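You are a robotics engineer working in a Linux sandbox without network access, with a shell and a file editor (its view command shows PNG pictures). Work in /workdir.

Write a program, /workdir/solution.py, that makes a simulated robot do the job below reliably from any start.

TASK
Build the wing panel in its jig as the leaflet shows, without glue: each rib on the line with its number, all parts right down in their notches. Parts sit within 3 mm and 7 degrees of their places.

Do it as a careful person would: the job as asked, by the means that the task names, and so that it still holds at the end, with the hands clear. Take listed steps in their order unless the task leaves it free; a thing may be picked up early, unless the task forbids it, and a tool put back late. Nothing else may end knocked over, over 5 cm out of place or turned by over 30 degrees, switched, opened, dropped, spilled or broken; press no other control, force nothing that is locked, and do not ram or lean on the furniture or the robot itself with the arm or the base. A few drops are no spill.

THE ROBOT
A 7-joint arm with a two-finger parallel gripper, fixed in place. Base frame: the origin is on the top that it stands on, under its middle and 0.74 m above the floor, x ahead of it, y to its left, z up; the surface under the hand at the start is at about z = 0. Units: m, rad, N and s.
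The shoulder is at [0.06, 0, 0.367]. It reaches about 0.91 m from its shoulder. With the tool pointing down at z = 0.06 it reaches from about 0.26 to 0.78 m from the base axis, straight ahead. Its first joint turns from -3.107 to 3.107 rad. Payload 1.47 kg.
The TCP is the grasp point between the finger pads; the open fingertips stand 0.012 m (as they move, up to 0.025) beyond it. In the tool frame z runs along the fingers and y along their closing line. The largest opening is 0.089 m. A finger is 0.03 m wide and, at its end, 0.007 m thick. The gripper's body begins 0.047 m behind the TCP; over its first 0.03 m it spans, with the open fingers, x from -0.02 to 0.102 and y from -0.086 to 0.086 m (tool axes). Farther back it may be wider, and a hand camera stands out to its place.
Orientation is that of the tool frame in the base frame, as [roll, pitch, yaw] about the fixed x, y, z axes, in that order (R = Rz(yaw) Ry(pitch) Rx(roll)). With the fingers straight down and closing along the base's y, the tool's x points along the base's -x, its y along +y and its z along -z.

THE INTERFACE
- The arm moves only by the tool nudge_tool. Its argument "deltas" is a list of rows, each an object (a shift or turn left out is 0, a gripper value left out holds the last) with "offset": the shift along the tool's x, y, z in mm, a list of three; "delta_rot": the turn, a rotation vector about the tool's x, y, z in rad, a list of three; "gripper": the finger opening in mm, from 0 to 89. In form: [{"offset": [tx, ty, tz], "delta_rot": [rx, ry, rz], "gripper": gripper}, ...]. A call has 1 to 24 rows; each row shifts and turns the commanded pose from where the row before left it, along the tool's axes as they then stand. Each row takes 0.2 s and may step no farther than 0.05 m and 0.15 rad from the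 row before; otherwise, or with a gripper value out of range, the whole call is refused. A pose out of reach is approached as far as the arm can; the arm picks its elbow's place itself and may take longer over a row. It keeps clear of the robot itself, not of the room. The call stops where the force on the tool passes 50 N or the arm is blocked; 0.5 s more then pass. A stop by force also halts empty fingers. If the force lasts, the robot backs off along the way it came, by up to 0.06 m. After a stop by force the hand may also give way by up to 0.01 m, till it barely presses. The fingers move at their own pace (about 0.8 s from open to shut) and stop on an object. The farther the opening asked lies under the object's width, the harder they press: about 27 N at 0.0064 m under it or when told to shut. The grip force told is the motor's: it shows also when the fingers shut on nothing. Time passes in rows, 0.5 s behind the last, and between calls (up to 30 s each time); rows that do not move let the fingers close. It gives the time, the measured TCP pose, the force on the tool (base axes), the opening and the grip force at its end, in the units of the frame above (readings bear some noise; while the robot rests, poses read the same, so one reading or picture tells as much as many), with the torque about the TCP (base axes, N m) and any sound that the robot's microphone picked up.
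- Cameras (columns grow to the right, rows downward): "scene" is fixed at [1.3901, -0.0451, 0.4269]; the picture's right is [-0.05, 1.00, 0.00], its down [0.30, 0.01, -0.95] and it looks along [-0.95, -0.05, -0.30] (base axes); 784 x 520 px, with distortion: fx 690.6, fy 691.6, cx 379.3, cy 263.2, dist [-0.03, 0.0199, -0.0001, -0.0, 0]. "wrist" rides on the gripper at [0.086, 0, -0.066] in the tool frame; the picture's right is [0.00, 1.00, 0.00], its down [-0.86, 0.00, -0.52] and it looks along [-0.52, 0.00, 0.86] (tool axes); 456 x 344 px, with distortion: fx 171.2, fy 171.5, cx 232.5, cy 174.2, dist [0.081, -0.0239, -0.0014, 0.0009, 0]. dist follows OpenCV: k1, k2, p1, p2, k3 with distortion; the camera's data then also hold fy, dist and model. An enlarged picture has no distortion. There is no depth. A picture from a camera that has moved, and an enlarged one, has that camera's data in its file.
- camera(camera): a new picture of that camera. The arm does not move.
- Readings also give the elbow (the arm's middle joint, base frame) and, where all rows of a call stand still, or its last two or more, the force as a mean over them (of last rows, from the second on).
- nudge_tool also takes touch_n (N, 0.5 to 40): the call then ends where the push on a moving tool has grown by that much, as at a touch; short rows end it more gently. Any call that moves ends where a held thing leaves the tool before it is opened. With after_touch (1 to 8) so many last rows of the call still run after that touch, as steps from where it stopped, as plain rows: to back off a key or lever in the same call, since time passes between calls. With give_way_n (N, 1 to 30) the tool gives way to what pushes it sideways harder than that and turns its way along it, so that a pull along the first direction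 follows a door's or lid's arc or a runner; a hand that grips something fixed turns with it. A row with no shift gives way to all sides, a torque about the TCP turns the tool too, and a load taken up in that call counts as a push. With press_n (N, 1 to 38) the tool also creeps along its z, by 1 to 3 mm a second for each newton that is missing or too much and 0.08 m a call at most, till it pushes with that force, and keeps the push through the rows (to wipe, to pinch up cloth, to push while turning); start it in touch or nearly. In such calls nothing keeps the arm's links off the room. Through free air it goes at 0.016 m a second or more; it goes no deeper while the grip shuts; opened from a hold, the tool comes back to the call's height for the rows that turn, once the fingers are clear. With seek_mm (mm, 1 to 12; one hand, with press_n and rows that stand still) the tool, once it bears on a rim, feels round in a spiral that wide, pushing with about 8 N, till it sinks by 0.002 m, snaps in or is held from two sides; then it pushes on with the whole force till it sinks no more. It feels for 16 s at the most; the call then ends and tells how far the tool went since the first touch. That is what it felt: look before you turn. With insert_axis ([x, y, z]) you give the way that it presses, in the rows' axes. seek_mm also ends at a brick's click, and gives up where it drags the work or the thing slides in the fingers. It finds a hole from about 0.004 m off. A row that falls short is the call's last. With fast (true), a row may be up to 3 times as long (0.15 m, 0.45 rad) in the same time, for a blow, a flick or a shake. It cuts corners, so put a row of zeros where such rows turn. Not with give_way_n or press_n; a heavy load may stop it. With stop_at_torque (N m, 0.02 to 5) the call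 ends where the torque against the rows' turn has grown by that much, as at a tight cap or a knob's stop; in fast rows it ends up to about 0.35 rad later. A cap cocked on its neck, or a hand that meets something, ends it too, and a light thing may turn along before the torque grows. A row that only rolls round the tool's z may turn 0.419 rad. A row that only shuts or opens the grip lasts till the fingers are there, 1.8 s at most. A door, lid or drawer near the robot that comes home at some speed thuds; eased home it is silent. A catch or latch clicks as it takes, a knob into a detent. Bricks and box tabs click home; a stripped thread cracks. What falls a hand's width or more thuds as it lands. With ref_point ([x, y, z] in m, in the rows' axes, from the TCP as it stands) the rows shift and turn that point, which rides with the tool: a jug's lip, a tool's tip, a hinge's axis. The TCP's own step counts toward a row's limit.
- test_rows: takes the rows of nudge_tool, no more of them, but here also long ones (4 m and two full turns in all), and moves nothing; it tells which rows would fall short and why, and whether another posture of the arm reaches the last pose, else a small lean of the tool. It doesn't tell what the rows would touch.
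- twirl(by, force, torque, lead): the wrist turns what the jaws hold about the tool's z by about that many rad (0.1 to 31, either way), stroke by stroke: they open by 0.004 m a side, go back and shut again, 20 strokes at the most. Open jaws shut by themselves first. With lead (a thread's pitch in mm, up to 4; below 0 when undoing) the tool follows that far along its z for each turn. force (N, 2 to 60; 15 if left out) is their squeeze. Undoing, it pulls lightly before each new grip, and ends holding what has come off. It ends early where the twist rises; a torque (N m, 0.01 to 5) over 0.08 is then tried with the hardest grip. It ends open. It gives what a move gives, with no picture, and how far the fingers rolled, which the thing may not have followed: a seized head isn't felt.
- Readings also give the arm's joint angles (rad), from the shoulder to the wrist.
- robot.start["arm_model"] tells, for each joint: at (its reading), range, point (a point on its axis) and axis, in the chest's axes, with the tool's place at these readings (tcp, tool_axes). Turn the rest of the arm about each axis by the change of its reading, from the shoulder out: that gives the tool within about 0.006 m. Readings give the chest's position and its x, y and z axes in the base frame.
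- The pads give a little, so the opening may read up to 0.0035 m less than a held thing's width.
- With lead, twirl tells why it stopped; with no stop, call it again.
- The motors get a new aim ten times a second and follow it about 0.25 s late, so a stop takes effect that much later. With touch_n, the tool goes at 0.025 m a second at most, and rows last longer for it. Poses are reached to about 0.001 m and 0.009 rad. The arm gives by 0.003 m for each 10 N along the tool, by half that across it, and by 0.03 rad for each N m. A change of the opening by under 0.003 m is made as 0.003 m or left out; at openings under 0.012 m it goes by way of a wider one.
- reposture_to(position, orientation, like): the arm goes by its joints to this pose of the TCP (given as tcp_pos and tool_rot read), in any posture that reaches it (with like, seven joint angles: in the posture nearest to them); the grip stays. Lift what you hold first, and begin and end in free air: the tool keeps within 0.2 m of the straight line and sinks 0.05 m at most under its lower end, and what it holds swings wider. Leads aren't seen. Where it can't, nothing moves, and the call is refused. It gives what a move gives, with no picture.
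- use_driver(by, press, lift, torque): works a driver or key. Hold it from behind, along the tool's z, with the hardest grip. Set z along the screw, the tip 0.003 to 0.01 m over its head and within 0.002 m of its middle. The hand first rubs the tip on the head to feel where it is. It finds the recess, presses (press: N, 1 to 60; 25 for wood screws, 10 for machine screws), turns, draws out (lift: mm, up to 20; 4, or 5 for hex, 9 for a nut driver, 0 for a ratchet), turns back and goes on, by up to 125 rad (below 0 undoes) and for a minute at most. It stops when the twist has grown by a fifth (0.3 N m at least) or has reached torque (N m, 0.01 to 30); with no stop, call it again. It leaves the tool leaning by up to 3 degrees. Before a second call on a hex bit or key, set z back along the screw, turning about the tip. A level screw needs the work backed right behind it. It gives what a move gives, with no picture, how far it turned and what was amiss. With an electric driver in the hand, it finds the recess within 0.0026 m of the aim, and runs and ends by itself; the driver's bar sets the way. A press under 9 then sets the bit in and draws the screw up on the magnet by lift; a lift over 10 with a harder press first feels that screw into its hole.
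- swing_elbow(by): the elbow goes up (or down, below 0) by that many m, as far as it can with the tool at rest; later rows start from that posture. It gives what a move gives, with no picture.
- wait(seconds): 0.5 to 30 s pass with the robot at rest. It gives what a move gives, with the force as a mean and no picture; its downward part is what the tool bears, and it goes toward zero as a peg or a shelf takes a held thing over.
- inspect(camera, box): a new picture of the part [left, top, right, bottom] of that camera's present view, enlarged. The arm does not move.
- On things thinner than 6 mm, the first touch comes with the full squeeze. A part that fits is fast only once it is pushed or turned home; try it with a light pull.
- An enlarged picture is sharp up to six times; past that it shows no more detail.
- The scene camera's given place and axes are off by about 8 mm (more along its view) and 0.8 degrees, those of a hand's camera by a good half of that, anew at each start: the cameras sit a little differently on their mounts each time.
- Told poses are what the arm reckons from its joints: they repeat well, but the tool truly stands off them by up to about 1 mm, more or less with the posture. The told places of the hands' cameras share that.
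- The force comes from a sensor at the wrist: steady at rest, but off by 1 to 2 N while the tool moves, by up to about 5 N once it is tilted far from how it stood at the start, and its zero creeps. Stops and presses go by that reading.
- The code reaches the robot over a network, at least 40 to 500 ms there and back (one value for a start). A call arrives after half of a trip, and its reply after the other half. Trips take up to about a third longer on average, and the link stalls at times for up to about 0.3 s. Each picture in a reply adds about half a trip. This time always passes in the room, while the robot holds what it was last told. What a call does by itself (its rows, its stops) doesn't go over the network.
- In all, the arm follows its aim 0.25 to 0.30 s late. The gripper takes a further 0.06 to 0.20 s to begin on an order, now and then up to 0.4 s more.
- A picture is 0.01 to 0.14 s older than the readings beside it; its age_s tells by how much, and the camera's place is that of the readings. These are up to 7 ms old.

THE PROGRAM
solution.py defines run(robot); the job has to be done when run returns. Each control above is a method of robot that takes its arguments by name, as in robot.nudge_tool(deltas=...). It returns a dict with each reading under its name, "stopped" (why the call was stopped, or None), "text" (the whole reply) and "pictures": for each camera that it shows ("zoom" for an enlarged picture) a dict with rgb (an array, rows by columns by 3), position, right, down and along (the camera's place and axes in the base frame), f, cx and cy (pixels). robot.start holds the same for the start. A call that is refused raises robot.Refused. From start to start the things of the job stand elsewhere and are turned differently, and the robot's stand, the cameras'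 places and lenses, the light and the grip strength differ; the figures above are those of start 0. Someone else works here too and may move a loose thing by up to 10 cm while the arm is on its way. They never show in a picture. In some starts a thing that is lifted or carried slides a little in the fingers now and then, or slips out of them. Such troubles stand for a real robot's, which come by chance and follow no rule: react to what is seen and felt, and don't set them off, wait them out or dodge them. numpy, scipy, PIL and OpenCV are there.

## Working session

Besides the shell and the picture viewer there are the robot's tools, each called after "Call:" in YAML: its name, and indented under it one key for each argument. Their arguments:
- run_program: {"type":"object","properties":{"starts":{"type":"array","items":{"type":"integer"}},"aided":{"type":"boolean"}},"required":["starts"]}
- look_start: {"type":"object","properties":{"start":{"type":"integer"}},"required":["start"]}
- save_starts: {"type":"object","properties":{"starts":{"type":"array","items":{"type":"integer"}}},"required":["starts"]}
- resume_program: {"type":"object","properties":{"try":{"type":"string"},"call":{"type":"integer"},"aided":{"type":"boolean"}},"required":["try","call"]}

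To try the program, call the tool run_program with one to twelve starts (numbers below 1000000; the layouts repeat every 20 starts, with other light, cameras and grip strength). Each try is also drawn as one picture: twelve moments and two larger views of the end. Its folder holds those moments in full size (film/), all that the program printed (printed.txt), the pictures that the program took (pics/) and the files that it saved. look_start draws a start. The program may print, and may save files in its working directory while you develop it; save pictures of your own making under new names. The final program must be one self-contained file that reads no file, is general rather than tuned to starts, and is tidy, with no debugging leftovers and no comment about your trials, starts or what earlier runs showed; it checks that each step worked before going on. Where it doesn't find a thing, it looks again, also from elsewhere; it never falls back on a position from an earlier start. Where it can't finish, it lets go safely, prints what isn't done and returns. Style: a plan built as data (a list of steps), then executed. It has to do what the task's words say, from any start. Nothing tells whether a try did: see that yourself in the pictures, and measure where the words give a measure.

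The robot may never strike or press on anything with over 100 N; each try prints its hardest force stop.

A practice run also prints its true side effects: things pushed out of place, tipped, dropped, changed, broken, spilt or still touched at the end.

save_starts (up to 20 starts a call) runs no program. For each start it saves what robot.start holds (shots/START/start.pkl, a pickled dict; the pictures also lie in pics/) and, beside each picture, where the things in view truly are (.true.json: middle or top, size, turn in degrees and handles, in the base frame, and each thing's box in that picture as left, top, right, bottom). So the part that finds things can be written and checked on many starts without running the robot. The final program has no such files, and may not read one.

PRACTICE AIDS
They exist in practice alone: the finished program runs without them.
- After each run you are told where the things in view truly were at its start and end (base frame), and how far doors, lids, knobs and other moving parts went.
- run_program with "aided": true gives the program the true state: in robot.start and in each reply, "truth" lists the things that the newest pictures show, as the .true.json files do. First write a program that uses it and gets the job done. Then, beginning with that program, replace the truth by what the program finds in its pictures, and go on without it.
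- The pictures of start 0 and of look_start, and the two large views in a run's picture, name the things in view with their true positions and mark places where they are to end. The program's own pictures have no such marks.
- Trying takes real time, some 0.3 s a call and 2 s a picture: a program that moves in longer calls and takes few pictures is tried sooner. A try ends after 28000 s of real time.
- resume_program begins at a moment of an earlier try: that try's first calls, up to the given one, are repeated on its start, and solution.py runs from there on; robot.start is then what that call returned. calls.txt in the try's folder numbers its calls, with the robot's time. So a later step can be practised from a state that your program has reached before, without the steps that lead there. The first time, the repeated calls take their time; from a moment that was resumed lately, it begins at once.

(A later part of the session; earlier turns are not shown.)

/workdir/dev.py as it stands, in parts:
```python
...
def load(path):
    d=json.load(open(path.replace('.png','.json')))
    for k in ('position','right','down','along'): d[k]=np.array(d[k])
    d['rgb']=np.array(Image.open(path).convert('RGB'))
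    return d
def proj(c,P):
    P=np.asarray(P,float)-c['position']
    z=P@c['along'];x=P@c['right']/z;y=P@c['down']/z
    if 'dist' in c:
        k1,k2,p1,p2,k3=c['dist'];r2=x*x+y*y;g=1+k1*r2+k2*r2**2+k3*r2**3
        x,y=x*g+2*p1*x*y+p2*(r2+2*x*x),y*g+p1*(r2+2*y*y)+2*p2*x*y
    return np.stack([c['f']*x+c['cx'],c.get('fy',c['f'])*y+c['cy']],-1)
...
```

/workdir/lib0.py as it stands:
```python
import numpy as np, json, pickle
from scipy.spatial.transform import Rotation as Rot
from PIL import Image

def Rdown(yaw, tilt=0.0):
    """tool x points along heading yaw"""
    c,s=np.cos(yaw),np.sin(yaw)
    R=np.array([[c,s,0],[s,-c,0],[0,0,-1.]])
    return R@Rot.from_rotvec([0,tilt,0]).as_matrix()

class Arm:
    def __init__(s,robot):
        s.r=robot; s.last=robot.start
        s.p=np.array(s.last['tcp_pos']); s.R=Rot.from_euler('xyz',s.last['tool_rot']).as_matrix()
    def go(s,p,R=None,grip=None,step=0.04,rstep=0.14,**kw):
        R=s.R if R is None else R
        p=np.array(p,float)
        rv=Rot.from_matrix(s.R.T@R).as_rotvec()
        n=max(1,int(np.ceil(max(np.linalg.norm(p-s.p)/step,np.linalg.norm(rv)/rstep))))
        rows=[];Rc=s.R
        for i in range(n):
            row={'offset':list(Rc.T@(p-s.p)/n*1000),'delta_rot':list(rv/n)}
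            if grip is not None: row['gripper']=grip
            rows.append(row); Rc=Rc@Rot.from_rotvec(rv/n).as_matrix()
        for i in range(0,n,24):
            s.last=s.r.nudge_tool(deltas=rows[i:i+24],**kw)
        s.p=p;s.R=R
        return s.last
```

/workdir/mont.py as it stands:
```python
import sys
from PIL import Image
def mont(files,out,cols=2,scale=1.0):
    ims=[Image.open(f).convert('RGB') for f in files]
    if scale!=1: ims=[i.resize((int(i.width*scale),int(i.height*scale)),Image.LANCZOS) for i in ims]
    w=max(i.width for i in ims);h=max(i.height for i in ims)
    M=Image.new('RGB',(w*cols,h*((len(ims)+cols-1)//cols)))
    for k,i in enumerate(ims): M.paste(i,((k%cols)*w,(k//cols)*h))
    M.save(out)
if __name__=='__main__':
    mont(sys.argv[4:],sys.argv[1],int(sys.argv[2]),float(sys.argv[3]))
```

View /workdir/tmp/a.png

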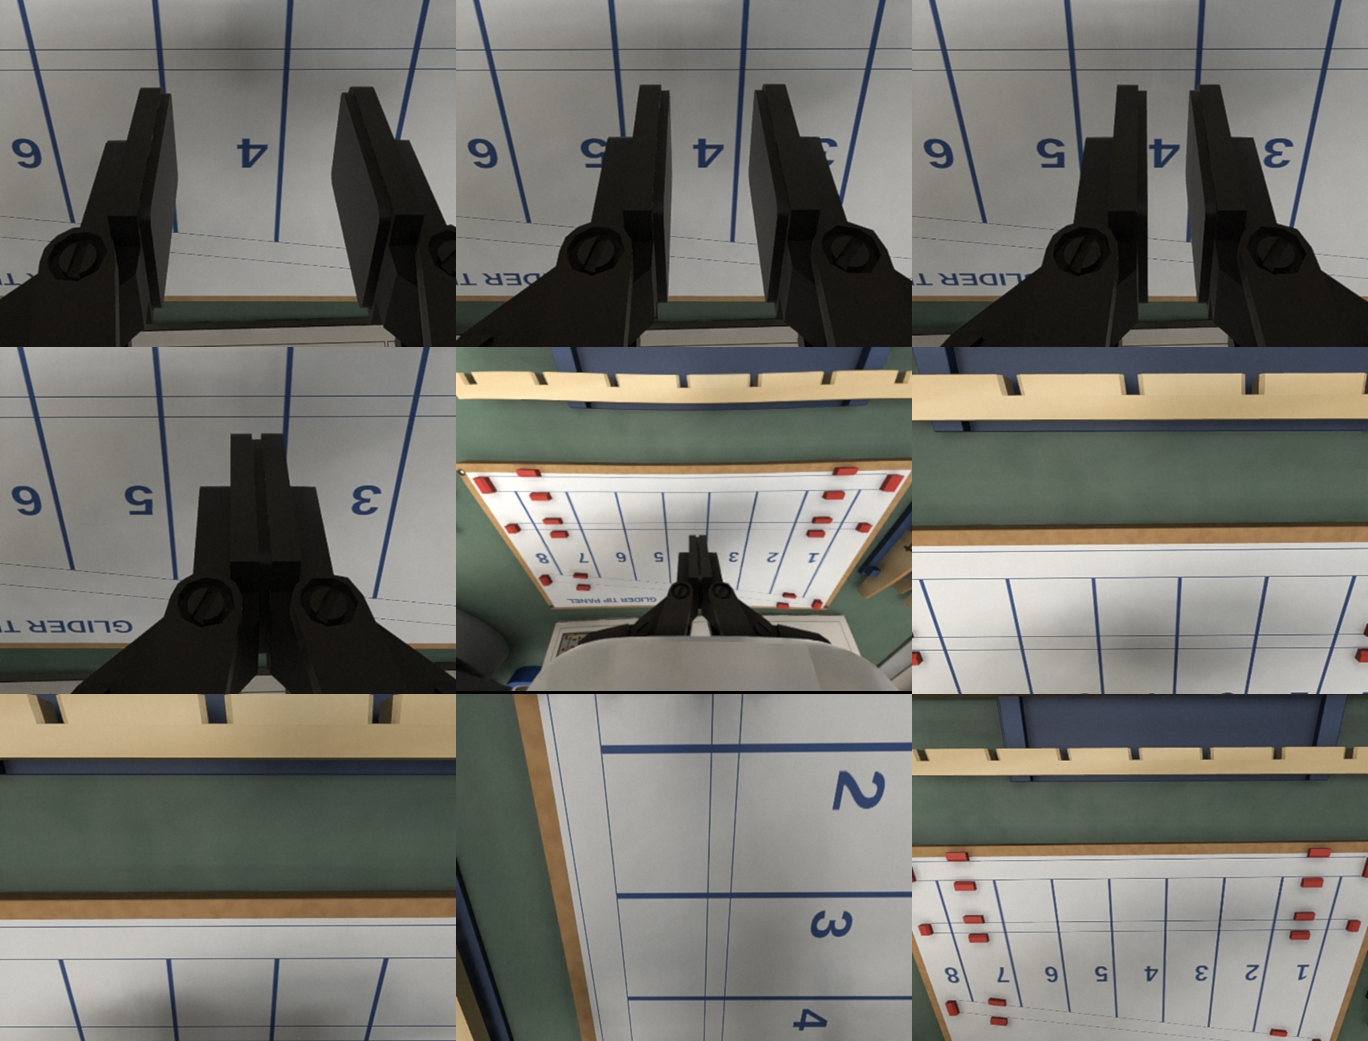

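View /workdir/runs/005_start0/pics/097_zoom.png

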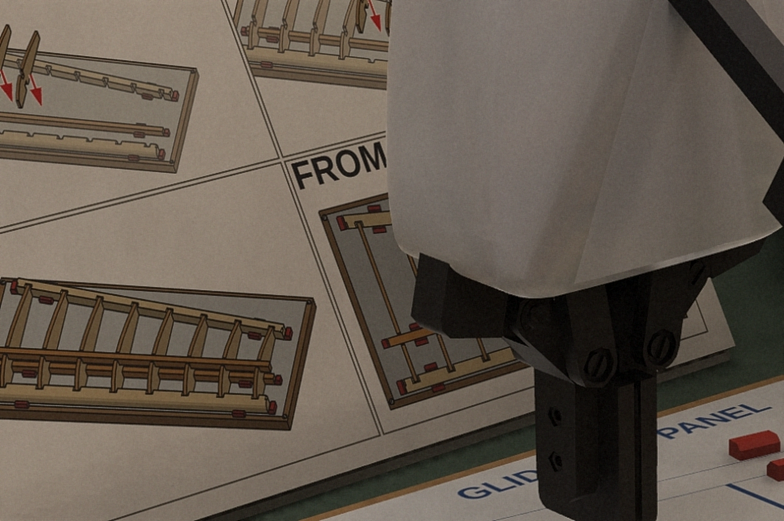

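```bash
cd /workdir; cat > cal0.py <<'EOF'
from dev import *
from scipy.optimize import least_squares
from scipy.spatial.transform import Rotation as Rot
from scipy import ndimage as ni
def corr(c,m):
    A=np.array([c['right'],c['down'],c['along']])
    u,_,vt=np.linalg.svd(A);A=u@vt
    d=dict(c);d['position']=c['position']+A.T@m[:3]
    A=Rot.from_rotvec(m[3:6]).as_matrix()@A
    d['right'],d['down'],d['along']=A
    if len(m)>6: d['f']=c['f']*(1+m[6])
    return d
def lines(g):
    # g: pitch, le_rear, le_front, spar_half, te0, slope, tew
    L=[]
    for i in range(8):
        u=(i-3.5)*g[0]; L.append(((u,-0.033),(u,g[4]-g[5]*u-0.003),0.002))
    for v in (g[1],g[2],-g[3],g[3]): L.append(((-.115,v),(.115,v),0.0005))
    for o in (0,g[6]): L.append(((-.115,g[4]+o+.115*g[5]),(.115,g[4]+o-.115*g[5]),0.0005))
    return L
def pts(g):
    P=[];D=[];W=[]
    for a,b,w in lines(g):
        a=np.array(a+(0,));b=np.array(b+(0,))
        t=np.linspace(0,1,30)[:,None]
        P.append(a+(b-a)*t);D.append(np.tile((b-a)/np.linalg.norm(b-a),(30,1)));W+= [w]*30
    return np.vstack(P),np.vstack(D),np.array(W)
def world(j,P):
    R=Rot.from_rotvec([j[4] if len(j)>4 else 0,j[5] if len(j)>4 else 0,0]).as_matrix()@Rot.from_rotvec([0,0,j[3]]).as_matrix()
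    return P@R.T+j[:3]
def measure(c,j,g,rng):
    P,D,W=pts(g)
    q=proj(c,world(j,P));t=proj(c,world(j,P+D*1e-3))-q;t/=np.linalg.norm(t,axis=1)[:,None]
    n=np.stack([-t[:,1],t[:,0]],1)
    sc=c['f']/((world(j,P)-c['position'])@c['along'])
    R=c['rgb'][...,0].astype(np.float32);h,w=R.shape
    out=[]
    for i in range(len(P)):
        if sc[i]<=0: continue
        r=int(rng*sc[i])+2;hw=W[i]*sc[i]/2+1.5;k=int(hw+2)
        s=np.arange(-r-k,r+k+1);xy=q[i]+s[:,None]*n[i]
        if xy.min()<1 or xy[:,0].max()>w-2 or xy[:,1].max()>h-2: continue
        p=np.mean([ni.map_coordinates(R,(xy+o*t[i])[:,::-1].T,order=1) for o in(-1,0,1)],0)
        ps=ni.gaussian_filter1d(p,max(0.5,hw/3))
        side=np.minimum(p[:-2*k],p[2*k:]);resp=(side-ps[k:-k])/np.maximum(side,60)
        b=resp.argmax()
        if resp[b]<(0.3 if W[i]>.001 else 0.06) or abs(p[b]-p[b+2*k])>0.1*side[b]: continue
        d=np.clip(side[b]-p[b:b+2*k+1],0,None);d=np.clip(d-0.2*d.max(),0,None)
        o=(d*s[b:b+2*k+1]).sum()/d.sum()
        out.append((i,*(q[i]+o*n[i]),*n[i],sc[i]))
    return np.array(out).reshape(-1,6)
if __name__=='__main__':
    fs=sorted(glob.glob('runs/005_start0/pics/0*_zoom.png'))[:22]+sorted(glob.glob('runs/004_start0/pics/0*_zoom.png'))[10:18]
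    cs=[load(f) for f in fs]
    g=np.array([0.042,-0.036,-0.049,0.004,0.0885,1/7,0.013])
    a=np.radians(135);o=np.array([0.445,-0.175])+0.0155*np.array([np.cos(a),np.sin(a)])-0.0297*np.array([-np.sin(a),np.cos(a)])
    j=np.array([o[0],o[1],0.012,np.radians(135.37),0,0]);m=np.array([0,0,-0.0087,0,0,0,0])
    # coarse by red blobs
    B=np.array([(s*0.126,v,0.004) for s in(-1,1) for v in(-0.0525,-0.0325,-0.0075,0.0075)]+[(s*0.166,v,0.004) for s in(-1,1) for v in(-0.0425,0)])
    for it in range(4):
        obs=[]
        for c in cs:
            r=c['rgb'].astype(float);mask=(r[...,0]>1.7*r[...,1])&(r[...,0]>60)&(r[...,2]>0.6*r[...,1])
            n,lab,st,cen=cv2.connectedComponentsWithStats(mask.astype(np.uint8))
            cc=corr(c,m);q=proj(cc,world(j,B));sc=cc['f']/((world(j,B)-cc['position'])@cc['along'])
            o=[]
            for k in range(1,n):
                if st[k,4]<20 or st[k,0]==0 or st[k,1]==0 or st[k,0]+st[k,2]>=456 or st[k,1]+st[k,3]>=346: continue
                d=np.linalg.norm(q-cen[k],axis=1)/np.abs(sc);i=d.argmin()
                if d[i]<0.012: o.append((i,*cen[k],sc[i]))
            obs.append(np.array(o).reshape(-1,4))
        def res(x):
            return np.concatenate([((proj(corr(c,x[:6]),world(x[6:],B[o[:,0].astype(int)]))-o[:,1:3])/o[:,3:]).ravel() for c,o in zip(cs,obs)])*1000
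        s=least_squares(res,np.r_[m[:6],j[:4]],loss='soft_l1',x_scale=1e-3);m[:6]=s.x[:6];j[:4]=s.x[6:]
        print(len(s.fun),np.std(s.fun),np.round(m*1000,2),j)
    for rng in (0.003,0.002,0.001):
        obs=[measure(corr(c,m),j,g,rng) for c in cs]
        def res(x):
            P=world(x[7:13],pts(x[13:20])[0]);e=x[20:].reshape(-1,6)
            return np.concatenate([((proj(corr(corr(c,ee),x[:7]),P[o[:,0].astype(int)])-o[:,1:3])*o[:,3:5]).sum(1)/o[:,5]*1000/0.1 for c,o,ee in zip(cs,obs,e)]+[(e/np.array([.3,.3,.3,1,1,1])*1000).ravel(),[(x[13]-0.042)*1e6]])
        s=least_squares(res,np.r_[m,j,g,np.zeros(6*len(cs))],loss='soft_l1',x_scale=1e-3,max_nfev=12);m=s.x[:7];j=s.x[7:13];g=s.x[13:20]
        print(len(s.fun),np.median(abs(s.fun))*.1,np.round(m*1000,2),j,np.round(g*1000,2))
    print(np.round(s.x[20:].reshape(-1,6)*1000,2))
    np.savez('tmp/cal0.npz',m=m,j=j,g=g)
EOF
time python3 cal0.py
```

```text
60 2.5549354536443807 [  2.01  -1.72 -11.41   4.13   6.95  -6.09   0.  ] [ 0.45487628 -0.14149965  0.01085641  2.35554757  0.          0.        ]
62 2.48323849827369 [  2.05  -3.95 -12.05   8.24   3.63  -6.02   0.  ] [ 0.4564283  -0.14131881  0.01088958  2.35592039  0.          0.        ]
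62 2.484524459449825 [  2.08  -3.95 -12.04   8.27   3.78  -6.2    0.  ] [ 0.4564156  -0.14131765  0.01089724  2.35571444  0.          0.        ]
62 2.4843711473889676 [  2.08  -3.95 -12.04   8.27   3.77  -6.2    0.  ] [ 0.45641577 -0.14131776  0.01089696  2.35571878  0.          0.        ]
3432 0.10865163345441582 [  1.06  -3.02 -11.25   7.52   3.82  -6.42   0.3 ] [ 4.55796624e-01 -1.41408282e-01  1.01021257e-02  2.35593041e+00
  2.64434688e-05  2.25105085e-04] [ 42.19 -36.32 -49.31   3.98  89.24 142.78  12.86]
3519 0.0945891224817882 [  0.45  -2.5  -10.76   6.87   3.83  -6.42   0.48] [ 4.54981777e-01 -1.41400377e-01  9.67726885e-03  2.35595915e+00
  2.95436371e-05  3.16241526e-04] [ 42.23 -36.25 -49.34   4.01  89.36 142.72  12.75]
3430 0.07349566882687834 [  0.43  -2.28 -10.42   5.97   3.96  -6.41   0.81] [ 4.54819721e-01 -1.41269477e-01  9.63599522e-03  2.35599975e+00
 -9.84666570e-05  4.21017072e-04] [ 42.19 -36.19 -49.29   4.01  89.02 142.59  12.89]
[[ 0.36 -0.27 -0.47 -0.09 -0.1   0.03]
 [ 0.23 -0.3   0.15 -0.09 -0.05  0.07]
 [-0.74  2.16  0.74  0.39  0.19 -0.09]
 [ 0.59  0.97  0.05  0.17 -0.11 -0.02]
 [-0.06 -0.13 -0.85 -0.04  0.06  0.06]
 [-0.13 -0.16 -0.66 -0.05  0.05 -0.02]
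 [-1.7   1.77  0.37  0.31  0.3   0.04]
 [-0.87  1.05 -0.33  0.25  0.21 -0.02]
 [ 0.57 -0.13  0.74 -0.   -0.17 -0.1 ]
 [ 0.19  0.1  -0.16  0.01 -0.02 -0.05]
 [ 0.24  0.13 -0.14 -0.   -0.06 -0.03]
 [ 0.13  0.12 -0.2   0.01 -0.02 -0.03]
 [ 0.05 -0.22 -0.42 -0.03 -0.    0.02]
 [ 0.   -0.25 -0.22 -0.04  0.01  0.01]
 [ 0.42 -0.07 -0.34 -0.02 -0.06  0.  ]
 [ 0.34 -0.03  0.16 -0.02 -0.05  0.04]
 [ 0.3  -0.47 -1.28 -0.21 -0.15  0.01]
 [ 0.17 -0.63 -0.16 -0.3  -0.07  0.01]
 [-0.05 -0.56 -1.44 -0.27  0.17  0.01]
 [-0.14 -0.54 -1.39 -0.19  0.08 -0.05]
 [-0.01 -0.34  1.15 -0.1  -0.02  0.03]
 [-0.18 -0.37  1.56 -0.16  0.07  0.07]
 [ 0.77 -0.03  0.49 -0.   -0.28 -0.01]
 [ 0.18 -0.07  0.34 -0.   -0.07  0.  ]
 [-0.43 -0.14  0.53 -0.02  0.15  0.01]
 [-0.82  0.    0.4   0.01  0.26  0.01]
 [ 0.93 -0.06  0.56 -0.04 -0.33  0.03]
 [ 0.28 -0.64  0.37 -0.19 -0.1  -0.01]
 [-0.45 -0.52  0.61 -0.18  0.16 -0.02]
 [-0.25  0.    0.12 -0.    0.08 -0.01]]
real	0m11.037s
user	0m14.489s
sys	0m0.176s
```

```bash
cd /workdir; cat > cal1.py <<'EOF'
from cal0 import *
def gn(res,x,its=8,c=2.0,nprior=0):
    for _ in range(its):
        r=res(x);J=np.array([(res(x+1e-6*e)-r)/1e-6 for e in np.eye(len(x))]).T
        w=1/(1+(r/c)**2)
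        if nprior: w[-nprior:]=1
        x=x-np.linalg.solve(J.T@(J*w[:,None])+1e-3*np.eye(len(x)),J.T@(w*r))
    return x,res(x)
if __name__=='__main__':
    d=np.load('tmp/cal0.npz');m,j,g=d['m'],d['j'],d['g']
    fs=sorted(glob.glob('runs/005_start0/pics/0*_zoom.png'))[:22]+sorted(glob.glob('runs/004_start0/pics/0*_zoom.png'))[10:18]
    cs=[load(f) for f in fs]
    grp=[i//2 for i in range(22)]+[11]*8
    E=np.zeros((12,6))
    for rng in (0.003,0.002,0.001):
        obs=[measure(corr(corr(c,E[k]),m),j,g,rng) for c,k in zip(cs,grp)]
        def res(x):
            P=world(x[7:13],pts(x[13:20])[0]);e=x[20:].reshape(-1,6)
            return np.concatenate([((proj(corr(corr(c,e[k]),x[:7]),P[o[:,0].astype(int)])-o[:,1:3])*o[:,3:5]).sum(1)/0.3 for c,o,k in zip(cs,obs,grp)]+[(e/np.array([.3,.3,.3,1,1,1])*1000).ravel(),[(x[13]-0.042)*1e7]])
        x,r=gn(res,np.r_[m,j,g,E.ravel()],5,nprior=73);m=x[:7];j=x[7:13];g=x[13:20];E=x[20:].reshape(-1,6)
        print(len(r),np.median(abs(r))*.3,np.round(m*1000,2),np.round(j,5),np.round(g*1000,2))
    print(np.round(E*1000,2))
    k=0
    for o in obs: print(len(o),np.round(np.median(abs(r[k:k+len(o)]))*.3,2),end='; ');k+=len(o)
    np.savez('tmp/cal1.npz',m=m,j=j,g=g,E=E)
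EOF
time python3 cal1.py
```

```text
3446 0.08178901495995164 [ 0.08 -0.86 -8.71  2.39  4.61 -9.85  2.47] [ 0.45381 -0.14087  0.00896  2.353   -0.00283  0.00271] [ 42.   -36.01 -49.01   4.    88.19 139.46  12.96]
3594 0.08866727740757904 [-0.08 -0.47 -7.65  1.82  4.46 -7.27  1.9 ] [ 4.53110e-01 -1.40600e-01  8.22000e-03  2.35552e+00 -2.03000e-03
  2.24000e-03] [ 42.   -36.   -49.01   4.    88.18 139.62  12.96]
3647 0.09004178485512869 [-0.   -0.39 -7.61  1.55  4.74 -6.95  0.95] [ 4.5315e-01 -1.4061e-01  8.3700e-03  2.3557e+00 -1.5600e-03  2.1800e-03] [ 42.   -36.01 -49.01   4.    88.17 139.59  12.98]
[[ 1.5  -0.49 -0.63 -0.37 -0.97 -0.32]
 [-0.71  2.01  0.87  0.85  0.84 -0.17]
 [-0.97 -1.19 -1.56 -0.31  1.11  0.85]
 [ 1.89  2.48  1.18  1.86  1.88  1.11]
 [-0.51  0.81  0.89  1.58 -3.27 -2.85]
 [-0.25  0.42 -0.01 -0.16 -1.57 -0.88]
 [-0.88 -1.24 -1.43 -1.64  1.5   0.83]
 [ 1.66 -0.4  -0.74 -0.24 -1.   -0.36]
 [ 1.05  0.02 -0.82 -2.21 -1.83 -0.61]
 [-0.83 -1.36 -1.61 -0.61  1.01  0.62]
 [-0.95 -0.24  1.78 -0.35  1.21  0.8 ]
 [-1.02 -0.8   2.06  1.59  1.08  0.97]]
132 0.03; 103 0.06; 95 0.09; 121 0.07; 201 0.13; 205 0.08; 196 0.12; 189 0.08; 107 0.21; 74 0.11; 59 0.1; 59 0.08; 100 0.09; 119 0.08; 83 0.05; 59 0.04; 186 0.09; 170 0.06; 366 0.1; 263 0.08; 114 0.15; 191 0.06; 45 0.18; 85 0.08; 92 0.1; 13 0.4; 29 0.1; 49 0.15; 65 0.12; 4 0.64; 
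real	0m3.767s
user	0m5.415s
sys	0m0.040s
```

```bash
cd /workdir; cat > t.py <<'EOF'
from cal1 import *
d=np.load('tmp/cal1.npz');m,j,g,E=d['m'],d['j'],d['g'],d['E']
fs=sorted(glob.glob('runs/005_start0/pics/0*_zoom.png'))[:12]
M=Image.new('RGB',(456*4,347*3))
for i,f in enumerate(fs):
    c=corr(corr(load(f),E[i//2]),m);I=Image.fromarray(c['rgb']);D=ImageDraw.Draw(I)
    print(f,load(f)['position'],load(f)['right'],c['f'],c['cx'],c['cy'])
    for p in proj(c,world(j,pts(g)[0])): D.ellipse([p[0]-1,p[1]-1,p[0]+1,p[1]+1],fill=(255,0,0))
    for p in measure(c,j,g,0.001)[:,1:3]: D.ellipse([p[0]-1,p[1]-1,p[0]+1,p[1]+1],fill=(0,255,0))
    M.paste(I,(i%4*456,i//4*347))
M.save('tmp/a.png')
EOF
python3 t.py
```

```text
runs/005_start0/pics/007_zoom.png [ 0.5177 -0.2041  0.1665] [-0.7065 -0.7077  0.0019] 353.1363205470682 229.2 306.1
runs/005_start0/pics/009_zoom.png [ 0.5177 -0.2041  0.1665] [-0.7065 -0.7077  0.0019] 521.4966638464357 229.7 163.3
runs/005_start0/pics/012_zoom.png [ 0.5431 -0.1433  0.1671] [ 0.002  -1.     -0.0032] 353.1363205470682 229.2 306.1
runs/005_start0/pics/013_zoom.png [ 0.5431 -0.1433  0.1671] [ 0.002  -1.     -0.0032] 521.4966638464357 229.7 163.3
runs/005_start0/pics/017_zoom.png [ 0.5179 -0.0822  0.1666] [ 0.7059 -0.7083 -0.0015] 353.1363205470682 229.2 306.1
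runs/005_start0/pics/018_zoom.png [ 0.5179 -0.0822  0.1666] [ 0.706  -0.7083 -0.0015] 521.4966638464357 229.7 163.3
runs/005_start0/pics/021_zoom.png [ 0.4565 -0.0562  0.1665] [1.0e+00 1.3e-03 8.0e-04] 353.1363205470682 229.2 306.1
runs/005_start0/pics/022_zoom.png [ 0.4565 -0.0562  0.1665] [1.0e+00 1.3e-03 9.0e-04] 521.4966638464357 229.7 163.3
runs/005_start0/pics/026_zoom.png [ 0.3954 -0.0821  0.166 ] [ 0.7071  0.7071 -0.0018] 353.1363205470682 229.2 306.1
runs/005_start0/pics/027_zoom.png [ 0.3954 -0.0821  0.166 ] [ 0.7071  0.7071 -0.0018] 521.4966638464357 229.7 163.3
runs/005_start0/pics/030_zoom.png [ 0.3954 -0.0823  0.1262] [ 0.7079  0.7063 -0.0019] 353.1363205470682 229.2 306.1
runs/005_start0/pics/031_zoom.png [ 0.3954 -0.0823  0.1262] [ 0.708   0.7063 -0.0019] 521.4966638464357 229.7 163.3
```

View /workdir/tmp/a.png

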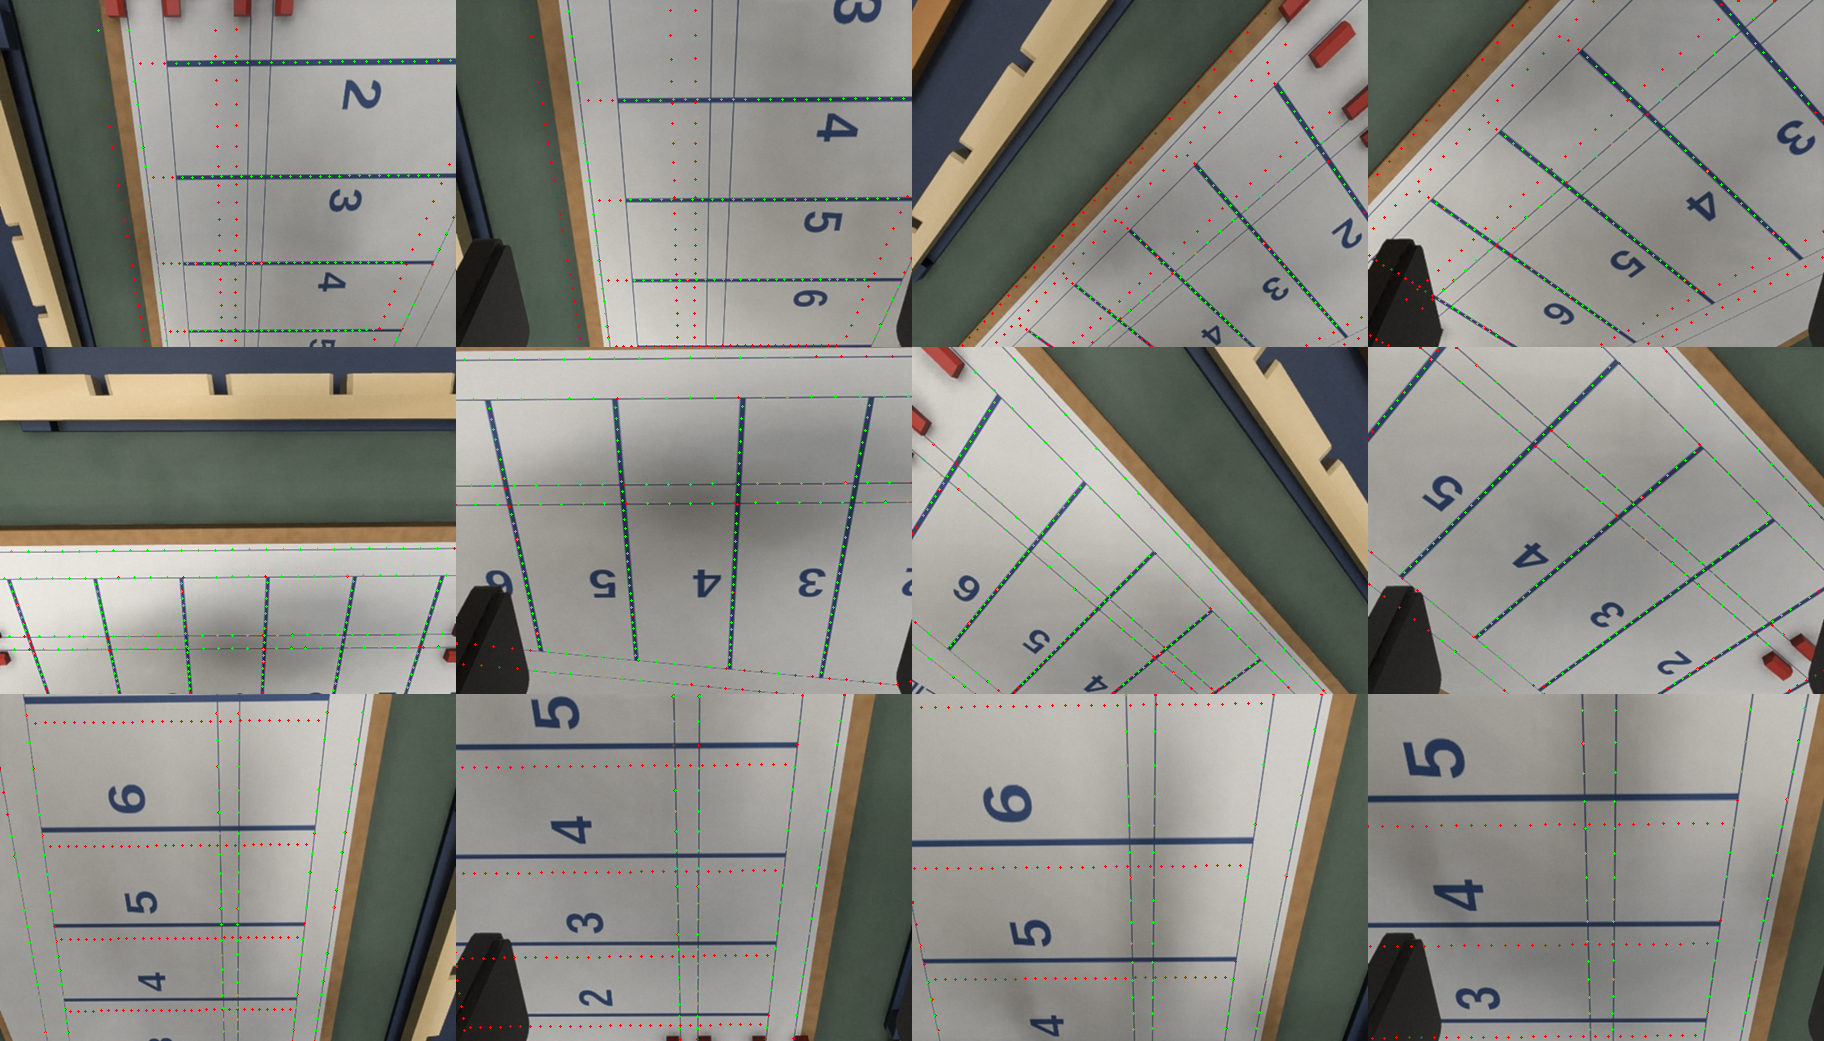

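```bash
cd /workdir; cat > body.py <<'EOF'
def campose(cam,yaw,tilt):
    R=Rdown(yaw,tilt)
    return np.array(cam)-R@np.array([0.0865,0,-0.0665]),R
def aim(robot,a,pts,zoomlim=6):
    c=a.cam
    P=np.array(pts)-c['position'];z=P@c['along']
    x=171.2*(P@c['right'])/z+232.5;y=171.2*(P@c['down'])/z+174.2
    cx,cy=(x.min()+x.max())/2,(y.min()+y.max())/2
    w=max(np.ptp(x),np.ptp(y)*456/344,76)/2+4;h=w*344/456
    robot.inspect(camera='wrist',box=[int(max(0,cx-w)),int(max(0,cy-h)),int(min(456,cx+w)),int(min(344,cy+h))])
def view(robot,a,target,yaw,tilt,dist,boxes):
    R=Rdown(np.radians(yaw),tilt)
    d=R@np.array([-0.517,0,0.856]);dn=R@np.array([-0.856,0,-0.517])
    d=d*np.cos(0.2)-dn*np.sin(0.2)
    p,R=campose(np.array(target)-d*dist,np.radians(yaw),tilt)
    a.go([a.p[0],a.p[1],max(a.p[2],0.15)])
    a.go([p[0],p[1],max(p[2],0.15)],R)
    r=a.go(p,R);print('view',target,yaw,p,r['stopped'],r['tcp_pos'])
    a.cam=robot.inspect(camera='wrist',box=[0,0,456,344])['pictures']['zoom']
    for b in boxes: aim(robot,a,b)
def run(robot):
    a=Arm(robot)
    J=np.array([0.456,-0.143,0.012])
    a.go([0.48,-0.12,0.3])
    a.go([0.48,-0.12,0.3],Rdown(np.radians(270)))
    a.go([0.48,-0.12,0.3],Rdown(np.radians(315)),grip=0)
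    for yaw,z,tilt in ((-45,0.2,0),(-45,0.1,0),(45,0.1,0),(45,0.2,0),(135,0.2,0),(135,0.1,0),(45,0.15,0.5)):
        a.go([J[0],J[1],z],Rdown(np.radians(yaw),tilt))
        r=robot.inspect(camera='wrist',box=[0,0,456,344])
        r=robot.inspect(camera='wrist',box=[118,60,346,232])
    def cube(p,s): return [np.array(p)+s*np.array([i,j,k*.4]) for i in(-1,1) for j in(-1,1) for k in(-1,1)]
    eu=np.array([-.7071,.7071,0]);ev=np.array([-.7071,-.7071,0])
    for s in (-1,1):
        t=J+s*0.145*eu
        view(robot,a,t,135-90-s*90 if 0 else 45,0.3,0.15,[cube(t+ev*v,0.022) for v in(-0.04,0,0.09-s*0.02)])
    S=np.array([0.574,-0.043,0.018])
    for s,yaw in ((1,135),(-1,-45)):
        t=S+s*0.15*eu
        if s<0: a.go(a.p+[0,0,.1],Rdown(np.radians(45)))
        view(robot,a,t,yaw,-0.3,0.15,[cube(t+ev*v,0.018) for v in(-0.054,0.054)])
        view(robot,a,t,yaw,0.5,0.15,[cube(t+ev*v,0.018) for v in(-0.054,0.054)])
    for t,yaw in (([0.618,-0.349,0.019],-48),([0.618,-0.349,0.019],42),([0.618,-0.349,0.019],132),([0.287,0.107,0.019],67),([0.287,0.107,0.019],-23)):
        t=np.array(t)
        view(robot,a,t,yaw,0.0 if yaw not in(42,67) else 0.5,0.17,[cube(t,0.055)]+[cube(t+o*np.array([np.cos(np.radians(yaw+90)),np.sin(np.radians(yaw+90)),0]),0.035) for o in(-.04,.04)])
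EOF
cat lib0.py body.py > solution.py
```

```text
(no output)
```

Call:
run_program:
  starts: [0]

```text
start 0: the program crashed; ended at 84 s after 89 calls; force stops 0; side effects: none; picture: runs/006_start0/film.png
truly, at the start (base frame, m): leading edge middle [0.612, -0.005, 0.019], turned 135.0 degrees; trailing edge middle [0.536, -0.081, 0.018], turned 135.0 degrees; spruce spar middle [0.587, -0.031, 0.016], turned 135.0 degrees; spruce spar middle [0.561, -0.056, 0.016], turned 135.0 degrees; wing rib middle [0.616, -0.374, 0.019], turned 132.0 degrees; wing rib middle [0.296, 0.087, 0.019], turned 157.0 degrees; wing rib middle [0.643, -0.396, 0.019], turned 132.0 degrees; wing rib middle [0.577, -0.318, 0.019], turned 132.0 degrees; wing rib middle [0.237, 0.121, 0.019], turned 157.0 degrees; wing rib middle [0.604, -0.339, 0.019], turned 132.0 degrees; wing rib middle [0.333, 0.087, 0.019], turned 157.0 degrees; wing rib middle [0.272, 0.116, 0.019], turned 157.0 degrees; leaflet middle [0.272, -0.337, 0.133], turned 138.0 degrees
truly, at the end (base frame, m): leading edge middle [0.612, -0.005, 0.019], turned 135.0 degrees; trailing edge middle [0.536, -0.081, 0.018], turned 135.0 degrees; spruce spar middle [0.587, -0.031, 0.016], turned 135.0 degrees; spruce spar middle [0.561, -0.056, 0.016], turned 135.0 degrees; wing rib middle [0.616, -0.374, 0.019], turned 132.0 degrees; wing rib middle [0.296, 0.087, 0.019], turned 157.0 degrees; wing rib middle [0.643, -0.396, 0.019], turned 132.0 degrees; wing rib middle [0.577, -0.318, 0.019], turned 132.0 degrees; wing rib middle [0.237, 0.121, 0.019], turned 157.0 degrees; wing rib middle [0.604, -0.339, 0.019], turned 132.0 degrees; wing rib middle [0.333, 0.087, 0.019], turned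 157.0 degrees; wing rib middle [0.272, 0.116, 0.019], turned 157.0 degrees; rib holder middle [0.618, -0.349, 0.007], turned 132.0 degrees; black test lead middle [0.746, -0.483, 0.003]; black banana plug middle [0.667, -0.518, 0.006], turned 135.0 degrees; red test lead middle [0.826, -0.564, 0.003]
view [ 0.5585295 -0.2455295  0.012    ] 45 [ 0.51858771 -0.28547129  0.07276868] None [0.5188, -0.2858, 0.0735]
view [ 0.3534705 -0.0404705  0.012    ] 45 [ 0.31352871 -0.08041229  0.07276868] None [0.3135, -0.0806, 0.0729]
view [0.467935 0.063065 0.018   ] 135 [0.47663773 0.05436227 0.10004907] None [0.4768, 0.0542, 0.0996]
view [0.467935 0.063065 0.018   ] 135 [0.51561743 0.01538257 0.06633527] None [0.5159, 0.0142, 0.0665]
view [ 0.680065 -0.149065  0.018   ] -45 [ 0.67136227 -0.14036227  0.10004907] None [0.6719, -0.1416, 0.0994]
view [ 0.680065 -0.149065  0.018   ] -45 [ 0.63238257 -0.10138257  0.06633527] None [0.6326, -0.1026, 0.0663]
view [ 0.618 -0.349  0.019] -48 [ 0.598413   -0.32724643  0.11258034] None [0.5982, -0.3282, 0.1122]
view [ 0.618 -0.349  0.019] 42 [ 0.5655684  -0.39620962  0.08709058] None [0.5658, -0.3794, 0.0869]
view [ 0.618 -0.349  0.019] 132 [ 0.637587   -0.37075357  0.11258034] None [0.5859, -0.3737, 0.1153]
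view [0.287 0.107 0.019] 67 [0.25943248 0.042055   0.08709058] None [0.7894, -0.2856, 0.1837]
Traceback (most recent call last):
  File "solution.py", line 72, in run
    view(robot,a,t,yaw,0.0 if yaw not in(42,67) else 0.5,0.17,[cube(t,0.055)]+[cube(t+o*np.array([np.cos(np.radians(yaw+90)),np.sin(np.radians(yaw+90)),0]),0.035) for o in(-.04,.04)])
    ~~~~^^^^^^^^^^^^^^^^^^^^^^^^^^^^^^^^^^^^^^^^^^^^^^^^^^^^^^^^^^^^^^^^^^^^^^^^^^^^^^^^^^^^^^^^^^^^^^^^^^^^^^^^^^^^^^^^^^^^^^^^^^^^^^^^^^^^^^^^^^^^^^^^^^^^^^^^^^^^^^^^^^^^^^^^^^^^^^^
  File "solution.py", line 48, in view
    for b in boxes: aim(robot,a,b)
                    ~~~^^^^^^^^^^^
  File "solution.py", line 38, in aim
    robot.inspect(camera='wrist',box=[int(max(0,cx-w)),int(max(0,cy-h)),int(min(456,cx+w)),int(min(344,cy+h))])
    ~~~~~~~~~~~~~^^^^^^^^^^^^^^^^^^^^^^^^^^^^^^^^^^^^^^^^^^^^^^^^^^^^^^^^^^^^^^^^^^^^^^^^^^^^^^^^^^^^^^^^^^^^^^
Refused: 423 is not a number from 0 to 344
```

```bash
cd /workdir; ls runs/006_start0/pics | grep png | tr '\n' ' '
```

```text
000_scene.png 000_wrist.png 006_zoom.png 007_zoom.png 010_zoom.png 011_zoom.png 013_zoom.png 014_zoom.png 017_zoom.png 018_zoom.png 020_zoom.png 021_zoom.png 024_zoom.png 025_zoom.png 027_zoom.png 028_zoom.png 033_zoom.png 034_zoom.png 035_zoom.png 036_zoom.png 041_zoom.png 042_zoom.png 043_zoom.png 044_zoom.png 049_zoom.png 050_zoom.png 051_zoom.png 056_zoom.png 057_zoom.png 058_zoom.png 064_zoom.png 065_zoom.png 066_zoom.png 071_zoom.png 072_zoom.png 073_zoom.png 078_zoom.png 079_zoom.png 080_zoom.png 081_zoom.png 086_zoom.png 087_zoom.png 088_zoom.png 089_zoom.png 093_zoom.png 095_zoom.png 096_zoom.png 097_zoom.png 101_zoom.png 
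```

```bash
cd /workdir; cat > cal2.py <<'EOF'
from cal1 import *
B=np.array([(s*0.126,v,0.004) for s in(-1,1) for v in(-0.0525,-0.0325,-0.0075,0.0075)]+[(s*0.166,v,0.004) for s in(-1,1) for v in(-0.0425,0)])
if __name__=='__main__':
    d=np.load('tmp/cal1.npz');m,j,g=d['m']*0,d['j'],d['g'];j[2]=0.012;j[4:]=0;j[:2]=0.454,-0.146;m[2]=-.006
    fs=sorted(glob.glob('runs/006_start0/pics/0*_zoom.png'))[:14]
    cs=[load(f) for f in fs]
    for it in range(4):
        obs=[]
        for c in cs:
            r=c['rgb'].astype(float);mask=(r[...,0]>1.7*r[...,1])&(r[...,0]>60)&(r[...,2]>0.6*r[...,1])
            n,lab,st,cen=cv2.connectedComponentsWithStats(mask.astype(np.uint8))
            cc=corr(c,m);q=proj(cc,world(j,B));sc=cc['f']/((world(j,B)-cc['position'])@cc['along'])
            o=[]
            for k in range(1,n):
                if st[k,4]<5 or st[k,0]==0 or st[k,1]==0 or st[k,0]+st[k,2]>=456 or st[k,1]+st[k,3]>=346: continue
                d=np.linalg.norm(q-cen[k],axis=1)/np.abs(sc);i=d.argmin()
                if d[i]<0.012: o.append((i,*cen[k],sc[i]))
            obs.append(np.array(o).reshape(-1,4))
        def res(x):
            return np.concatenate([((proj(corr(c,x[:6]),world(x[6:],B[o[:,0].astype(int)]))-o[:,1:3])/o[:,3:]).ravel() for c,o in zip(cs,obs)])*1000
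        x,r=gn(res,np.r_[m[:6],j[:4]],c=2);m[:6]=x[:6];j[:4]=x[6:]
        print(len(r),np.median(abs(r)),np.round(m*1000,2),j)
    fs+=sorted(glob.glob('runs/005_start0/pics/0*_zoom.png'))[:22]
    cs=[load(f) for f in fs]
    grp=[i//2 for i in range(len(cs))]
    E=np.zeros((len(cs)//2,6))
    for rng in (0.003,0.002,0.001):
        obs=[measure(corr(corr(c,E[k]),m),j,g,rng) for c,k in zip(cs,grp)]
        def res(x):
            P=world(x[7:13],pts(x[13:20])[0]);e=x[20:].reshape(-1,6)
            return np.concatenate([((proj(corr(corr(c,e[k]),x[:7]),P[o[:,0].astype(int)])-o[:,1:3])*o[:,3:5]).sum(1)/0.3 for c,o,k in zip(cs,obs,grp)]+[(e/np.array([.3,.3,.3,1,1,1])*1000).ravel(),[(x[13]-0.042)*1e7]])
        x,r=gn(res,np.r_[m,j,g,E.ravel()],5,nprior=E.size+1);m=x[:7];j=x[7:13];g=x[13:20];E=x[20:].reshape(-1,6)
        print(len(r),np.median(abs(r))*.3,np.round(m*1000,2),np.round(j,5),np.round(g*1000,2))
    print(np.round(E*1000,2))
    k=0
    for o in obs: print(len(o),np.round(np.median(abs(r[k:k+len(o)]))*.3,2),end='; ');k+=len(o)
    np.savez('tmp/cal2.npz',m=m,j=j,g=g,E=E)
EOF
time python3 cal2.py; cd runs/006_start0/pics;  python3 ../../../mont.py ../../../tmp/a.png 4 1 03[456]_zoom.png 04[234]_zoom.png 05[0178]_zoom.png 06[56]_zoom.png 07[23]_zoom.png 079_zoom.png 08[01789]_zoom.png
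```

```text
126 0.203979089616816 [-5.48  5.47 -9.33  0.38  5.61 -7.08  0.  ] [ 0.44581196 -0.14127054  0.01113786  2.35490167  0.          0.        ]
150 0.19709803608010718 [-5.12  5.6  -9.24  0.83  7.11 -7.37  0.  ] [ 0.44554253 -0.14134623  0.01115458  2.35440542  0.          0.        ]
150 0.1970458393093184 [-5.12  5.6  -9.24  0.83  7.11 -7.37  0.  ] [ 0.44554257 -0.14134607  0.01115465  2.35440366  0.          0.        ]
150 0.19704583224635205 [-5.12  5.6  -9.24  0.83  7.11 -7.37  0.  ] [ 0.44554257 -0.14134607  0.01115465  2.35440365  0.          0.        ]
7168 0.08595002886842196 [-5.28  5.38 -9.31  0.29  6.26 -5.16 -0.39] [ 4.46000e-01 -1.41420e-01  1.24400e-02  2.35656e+00  6.00000e-05
  1.36000e-03] [ 42.   -36.03 -49.04   4.    88.16 139.58  13.  ]
7214 0.09057664756492467 [-5.28  5.41 -9.29  0.16  6.31 -5.24 -0.41] [ 4.45990e-01 -1.41420e-01  1.24300e-02  2.35643e+00  1.70000e-04
  1.29000e-03] [ 42.   -36.03 -49.04   4.01  88.15 139.6   13.02]
7239 0.09079310584650506 [-5.27  5.41 -9.29  0.15  6.32 -5.26 -0.38] [ 4.4599e-01 -1.4142e-01  1.2430e-02  2.3564e+00  1.8000e-04  1.2900e-03] [ 42.   -36.03 -49.04   4.    88.15 139.57  13.01]
[[-0.1  -0.32  0.27  0.46 -0.03  0.05]
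 [-0.02  0.03  0.08 -0.16 -0.45 -0.24]
 [-0.07 -0.07  0.3  -0.01 -0.28 -0.2 ]
 [ 0.25  0.02  0.28  0.19 -0.06  0.03]
 [ 0.1   0.17  0.1   0.35 -0.54  0.22]
 [ 0.09  0.06 -0.23  0.23 -0.22  0.25]
 [ 0.2   0.07  0.15  0.31  0.33  0.02]
 [-0.07 -0.22  0.    0.49  0.   -0.06]
 [-0.04  0.08  0.08 -0.36  0.63 -0.15]
 [-0.16  0.2  -0.19 -0.38 -0.39  0.07]
 [ 0.01  0.04  0.03  0.3   0.07 -0.29]
 [ 0.01 -0.07 -0.2  -0.19  0.11 -0.25]
 [-0.12 -0.02 -0.3   0.03  0.65  0.45]
 [-0.05 -0.04 -0.13 -0.83  0.41  0.11]
 [ 0.04 -0.1  -0.11  0.08  0.66  0.05]
 [ 0.02  0.28 -0.1  -1.05 -0.09  0.21]
 [ 0.04 -0.05 -0.04  0.04 -0.51 -0.16]
 [-0.14 -0.08  0.01  0.52 -0.28 -0.11]]
143 0.15; 276 0.09; 194 0.18; 205 0.11; 296 0.15; 279 0.1; 50 0.14; 368 0.07; 118 0.21; 296 0.09; 228 0.1; 246 0.09; 98 0.16; 262 0.09; 199 0.05; 161 0.07; 162 0.1; 195 0.05; 201 0.13; 205 0.06; 195 0.09; 189 0.07; 195 0.1; 183 0.08; 120 0.08; 128 0.07; 99 0.09; 119 0.07; 126 0.06; 99 0.05; 304 0.09; 257 0.09; 366 0.09; 264 0.08; 113 0.16; 191 0.06; 
real	0m7.278s
user	0m8.794s
sys	0m0.116s
```

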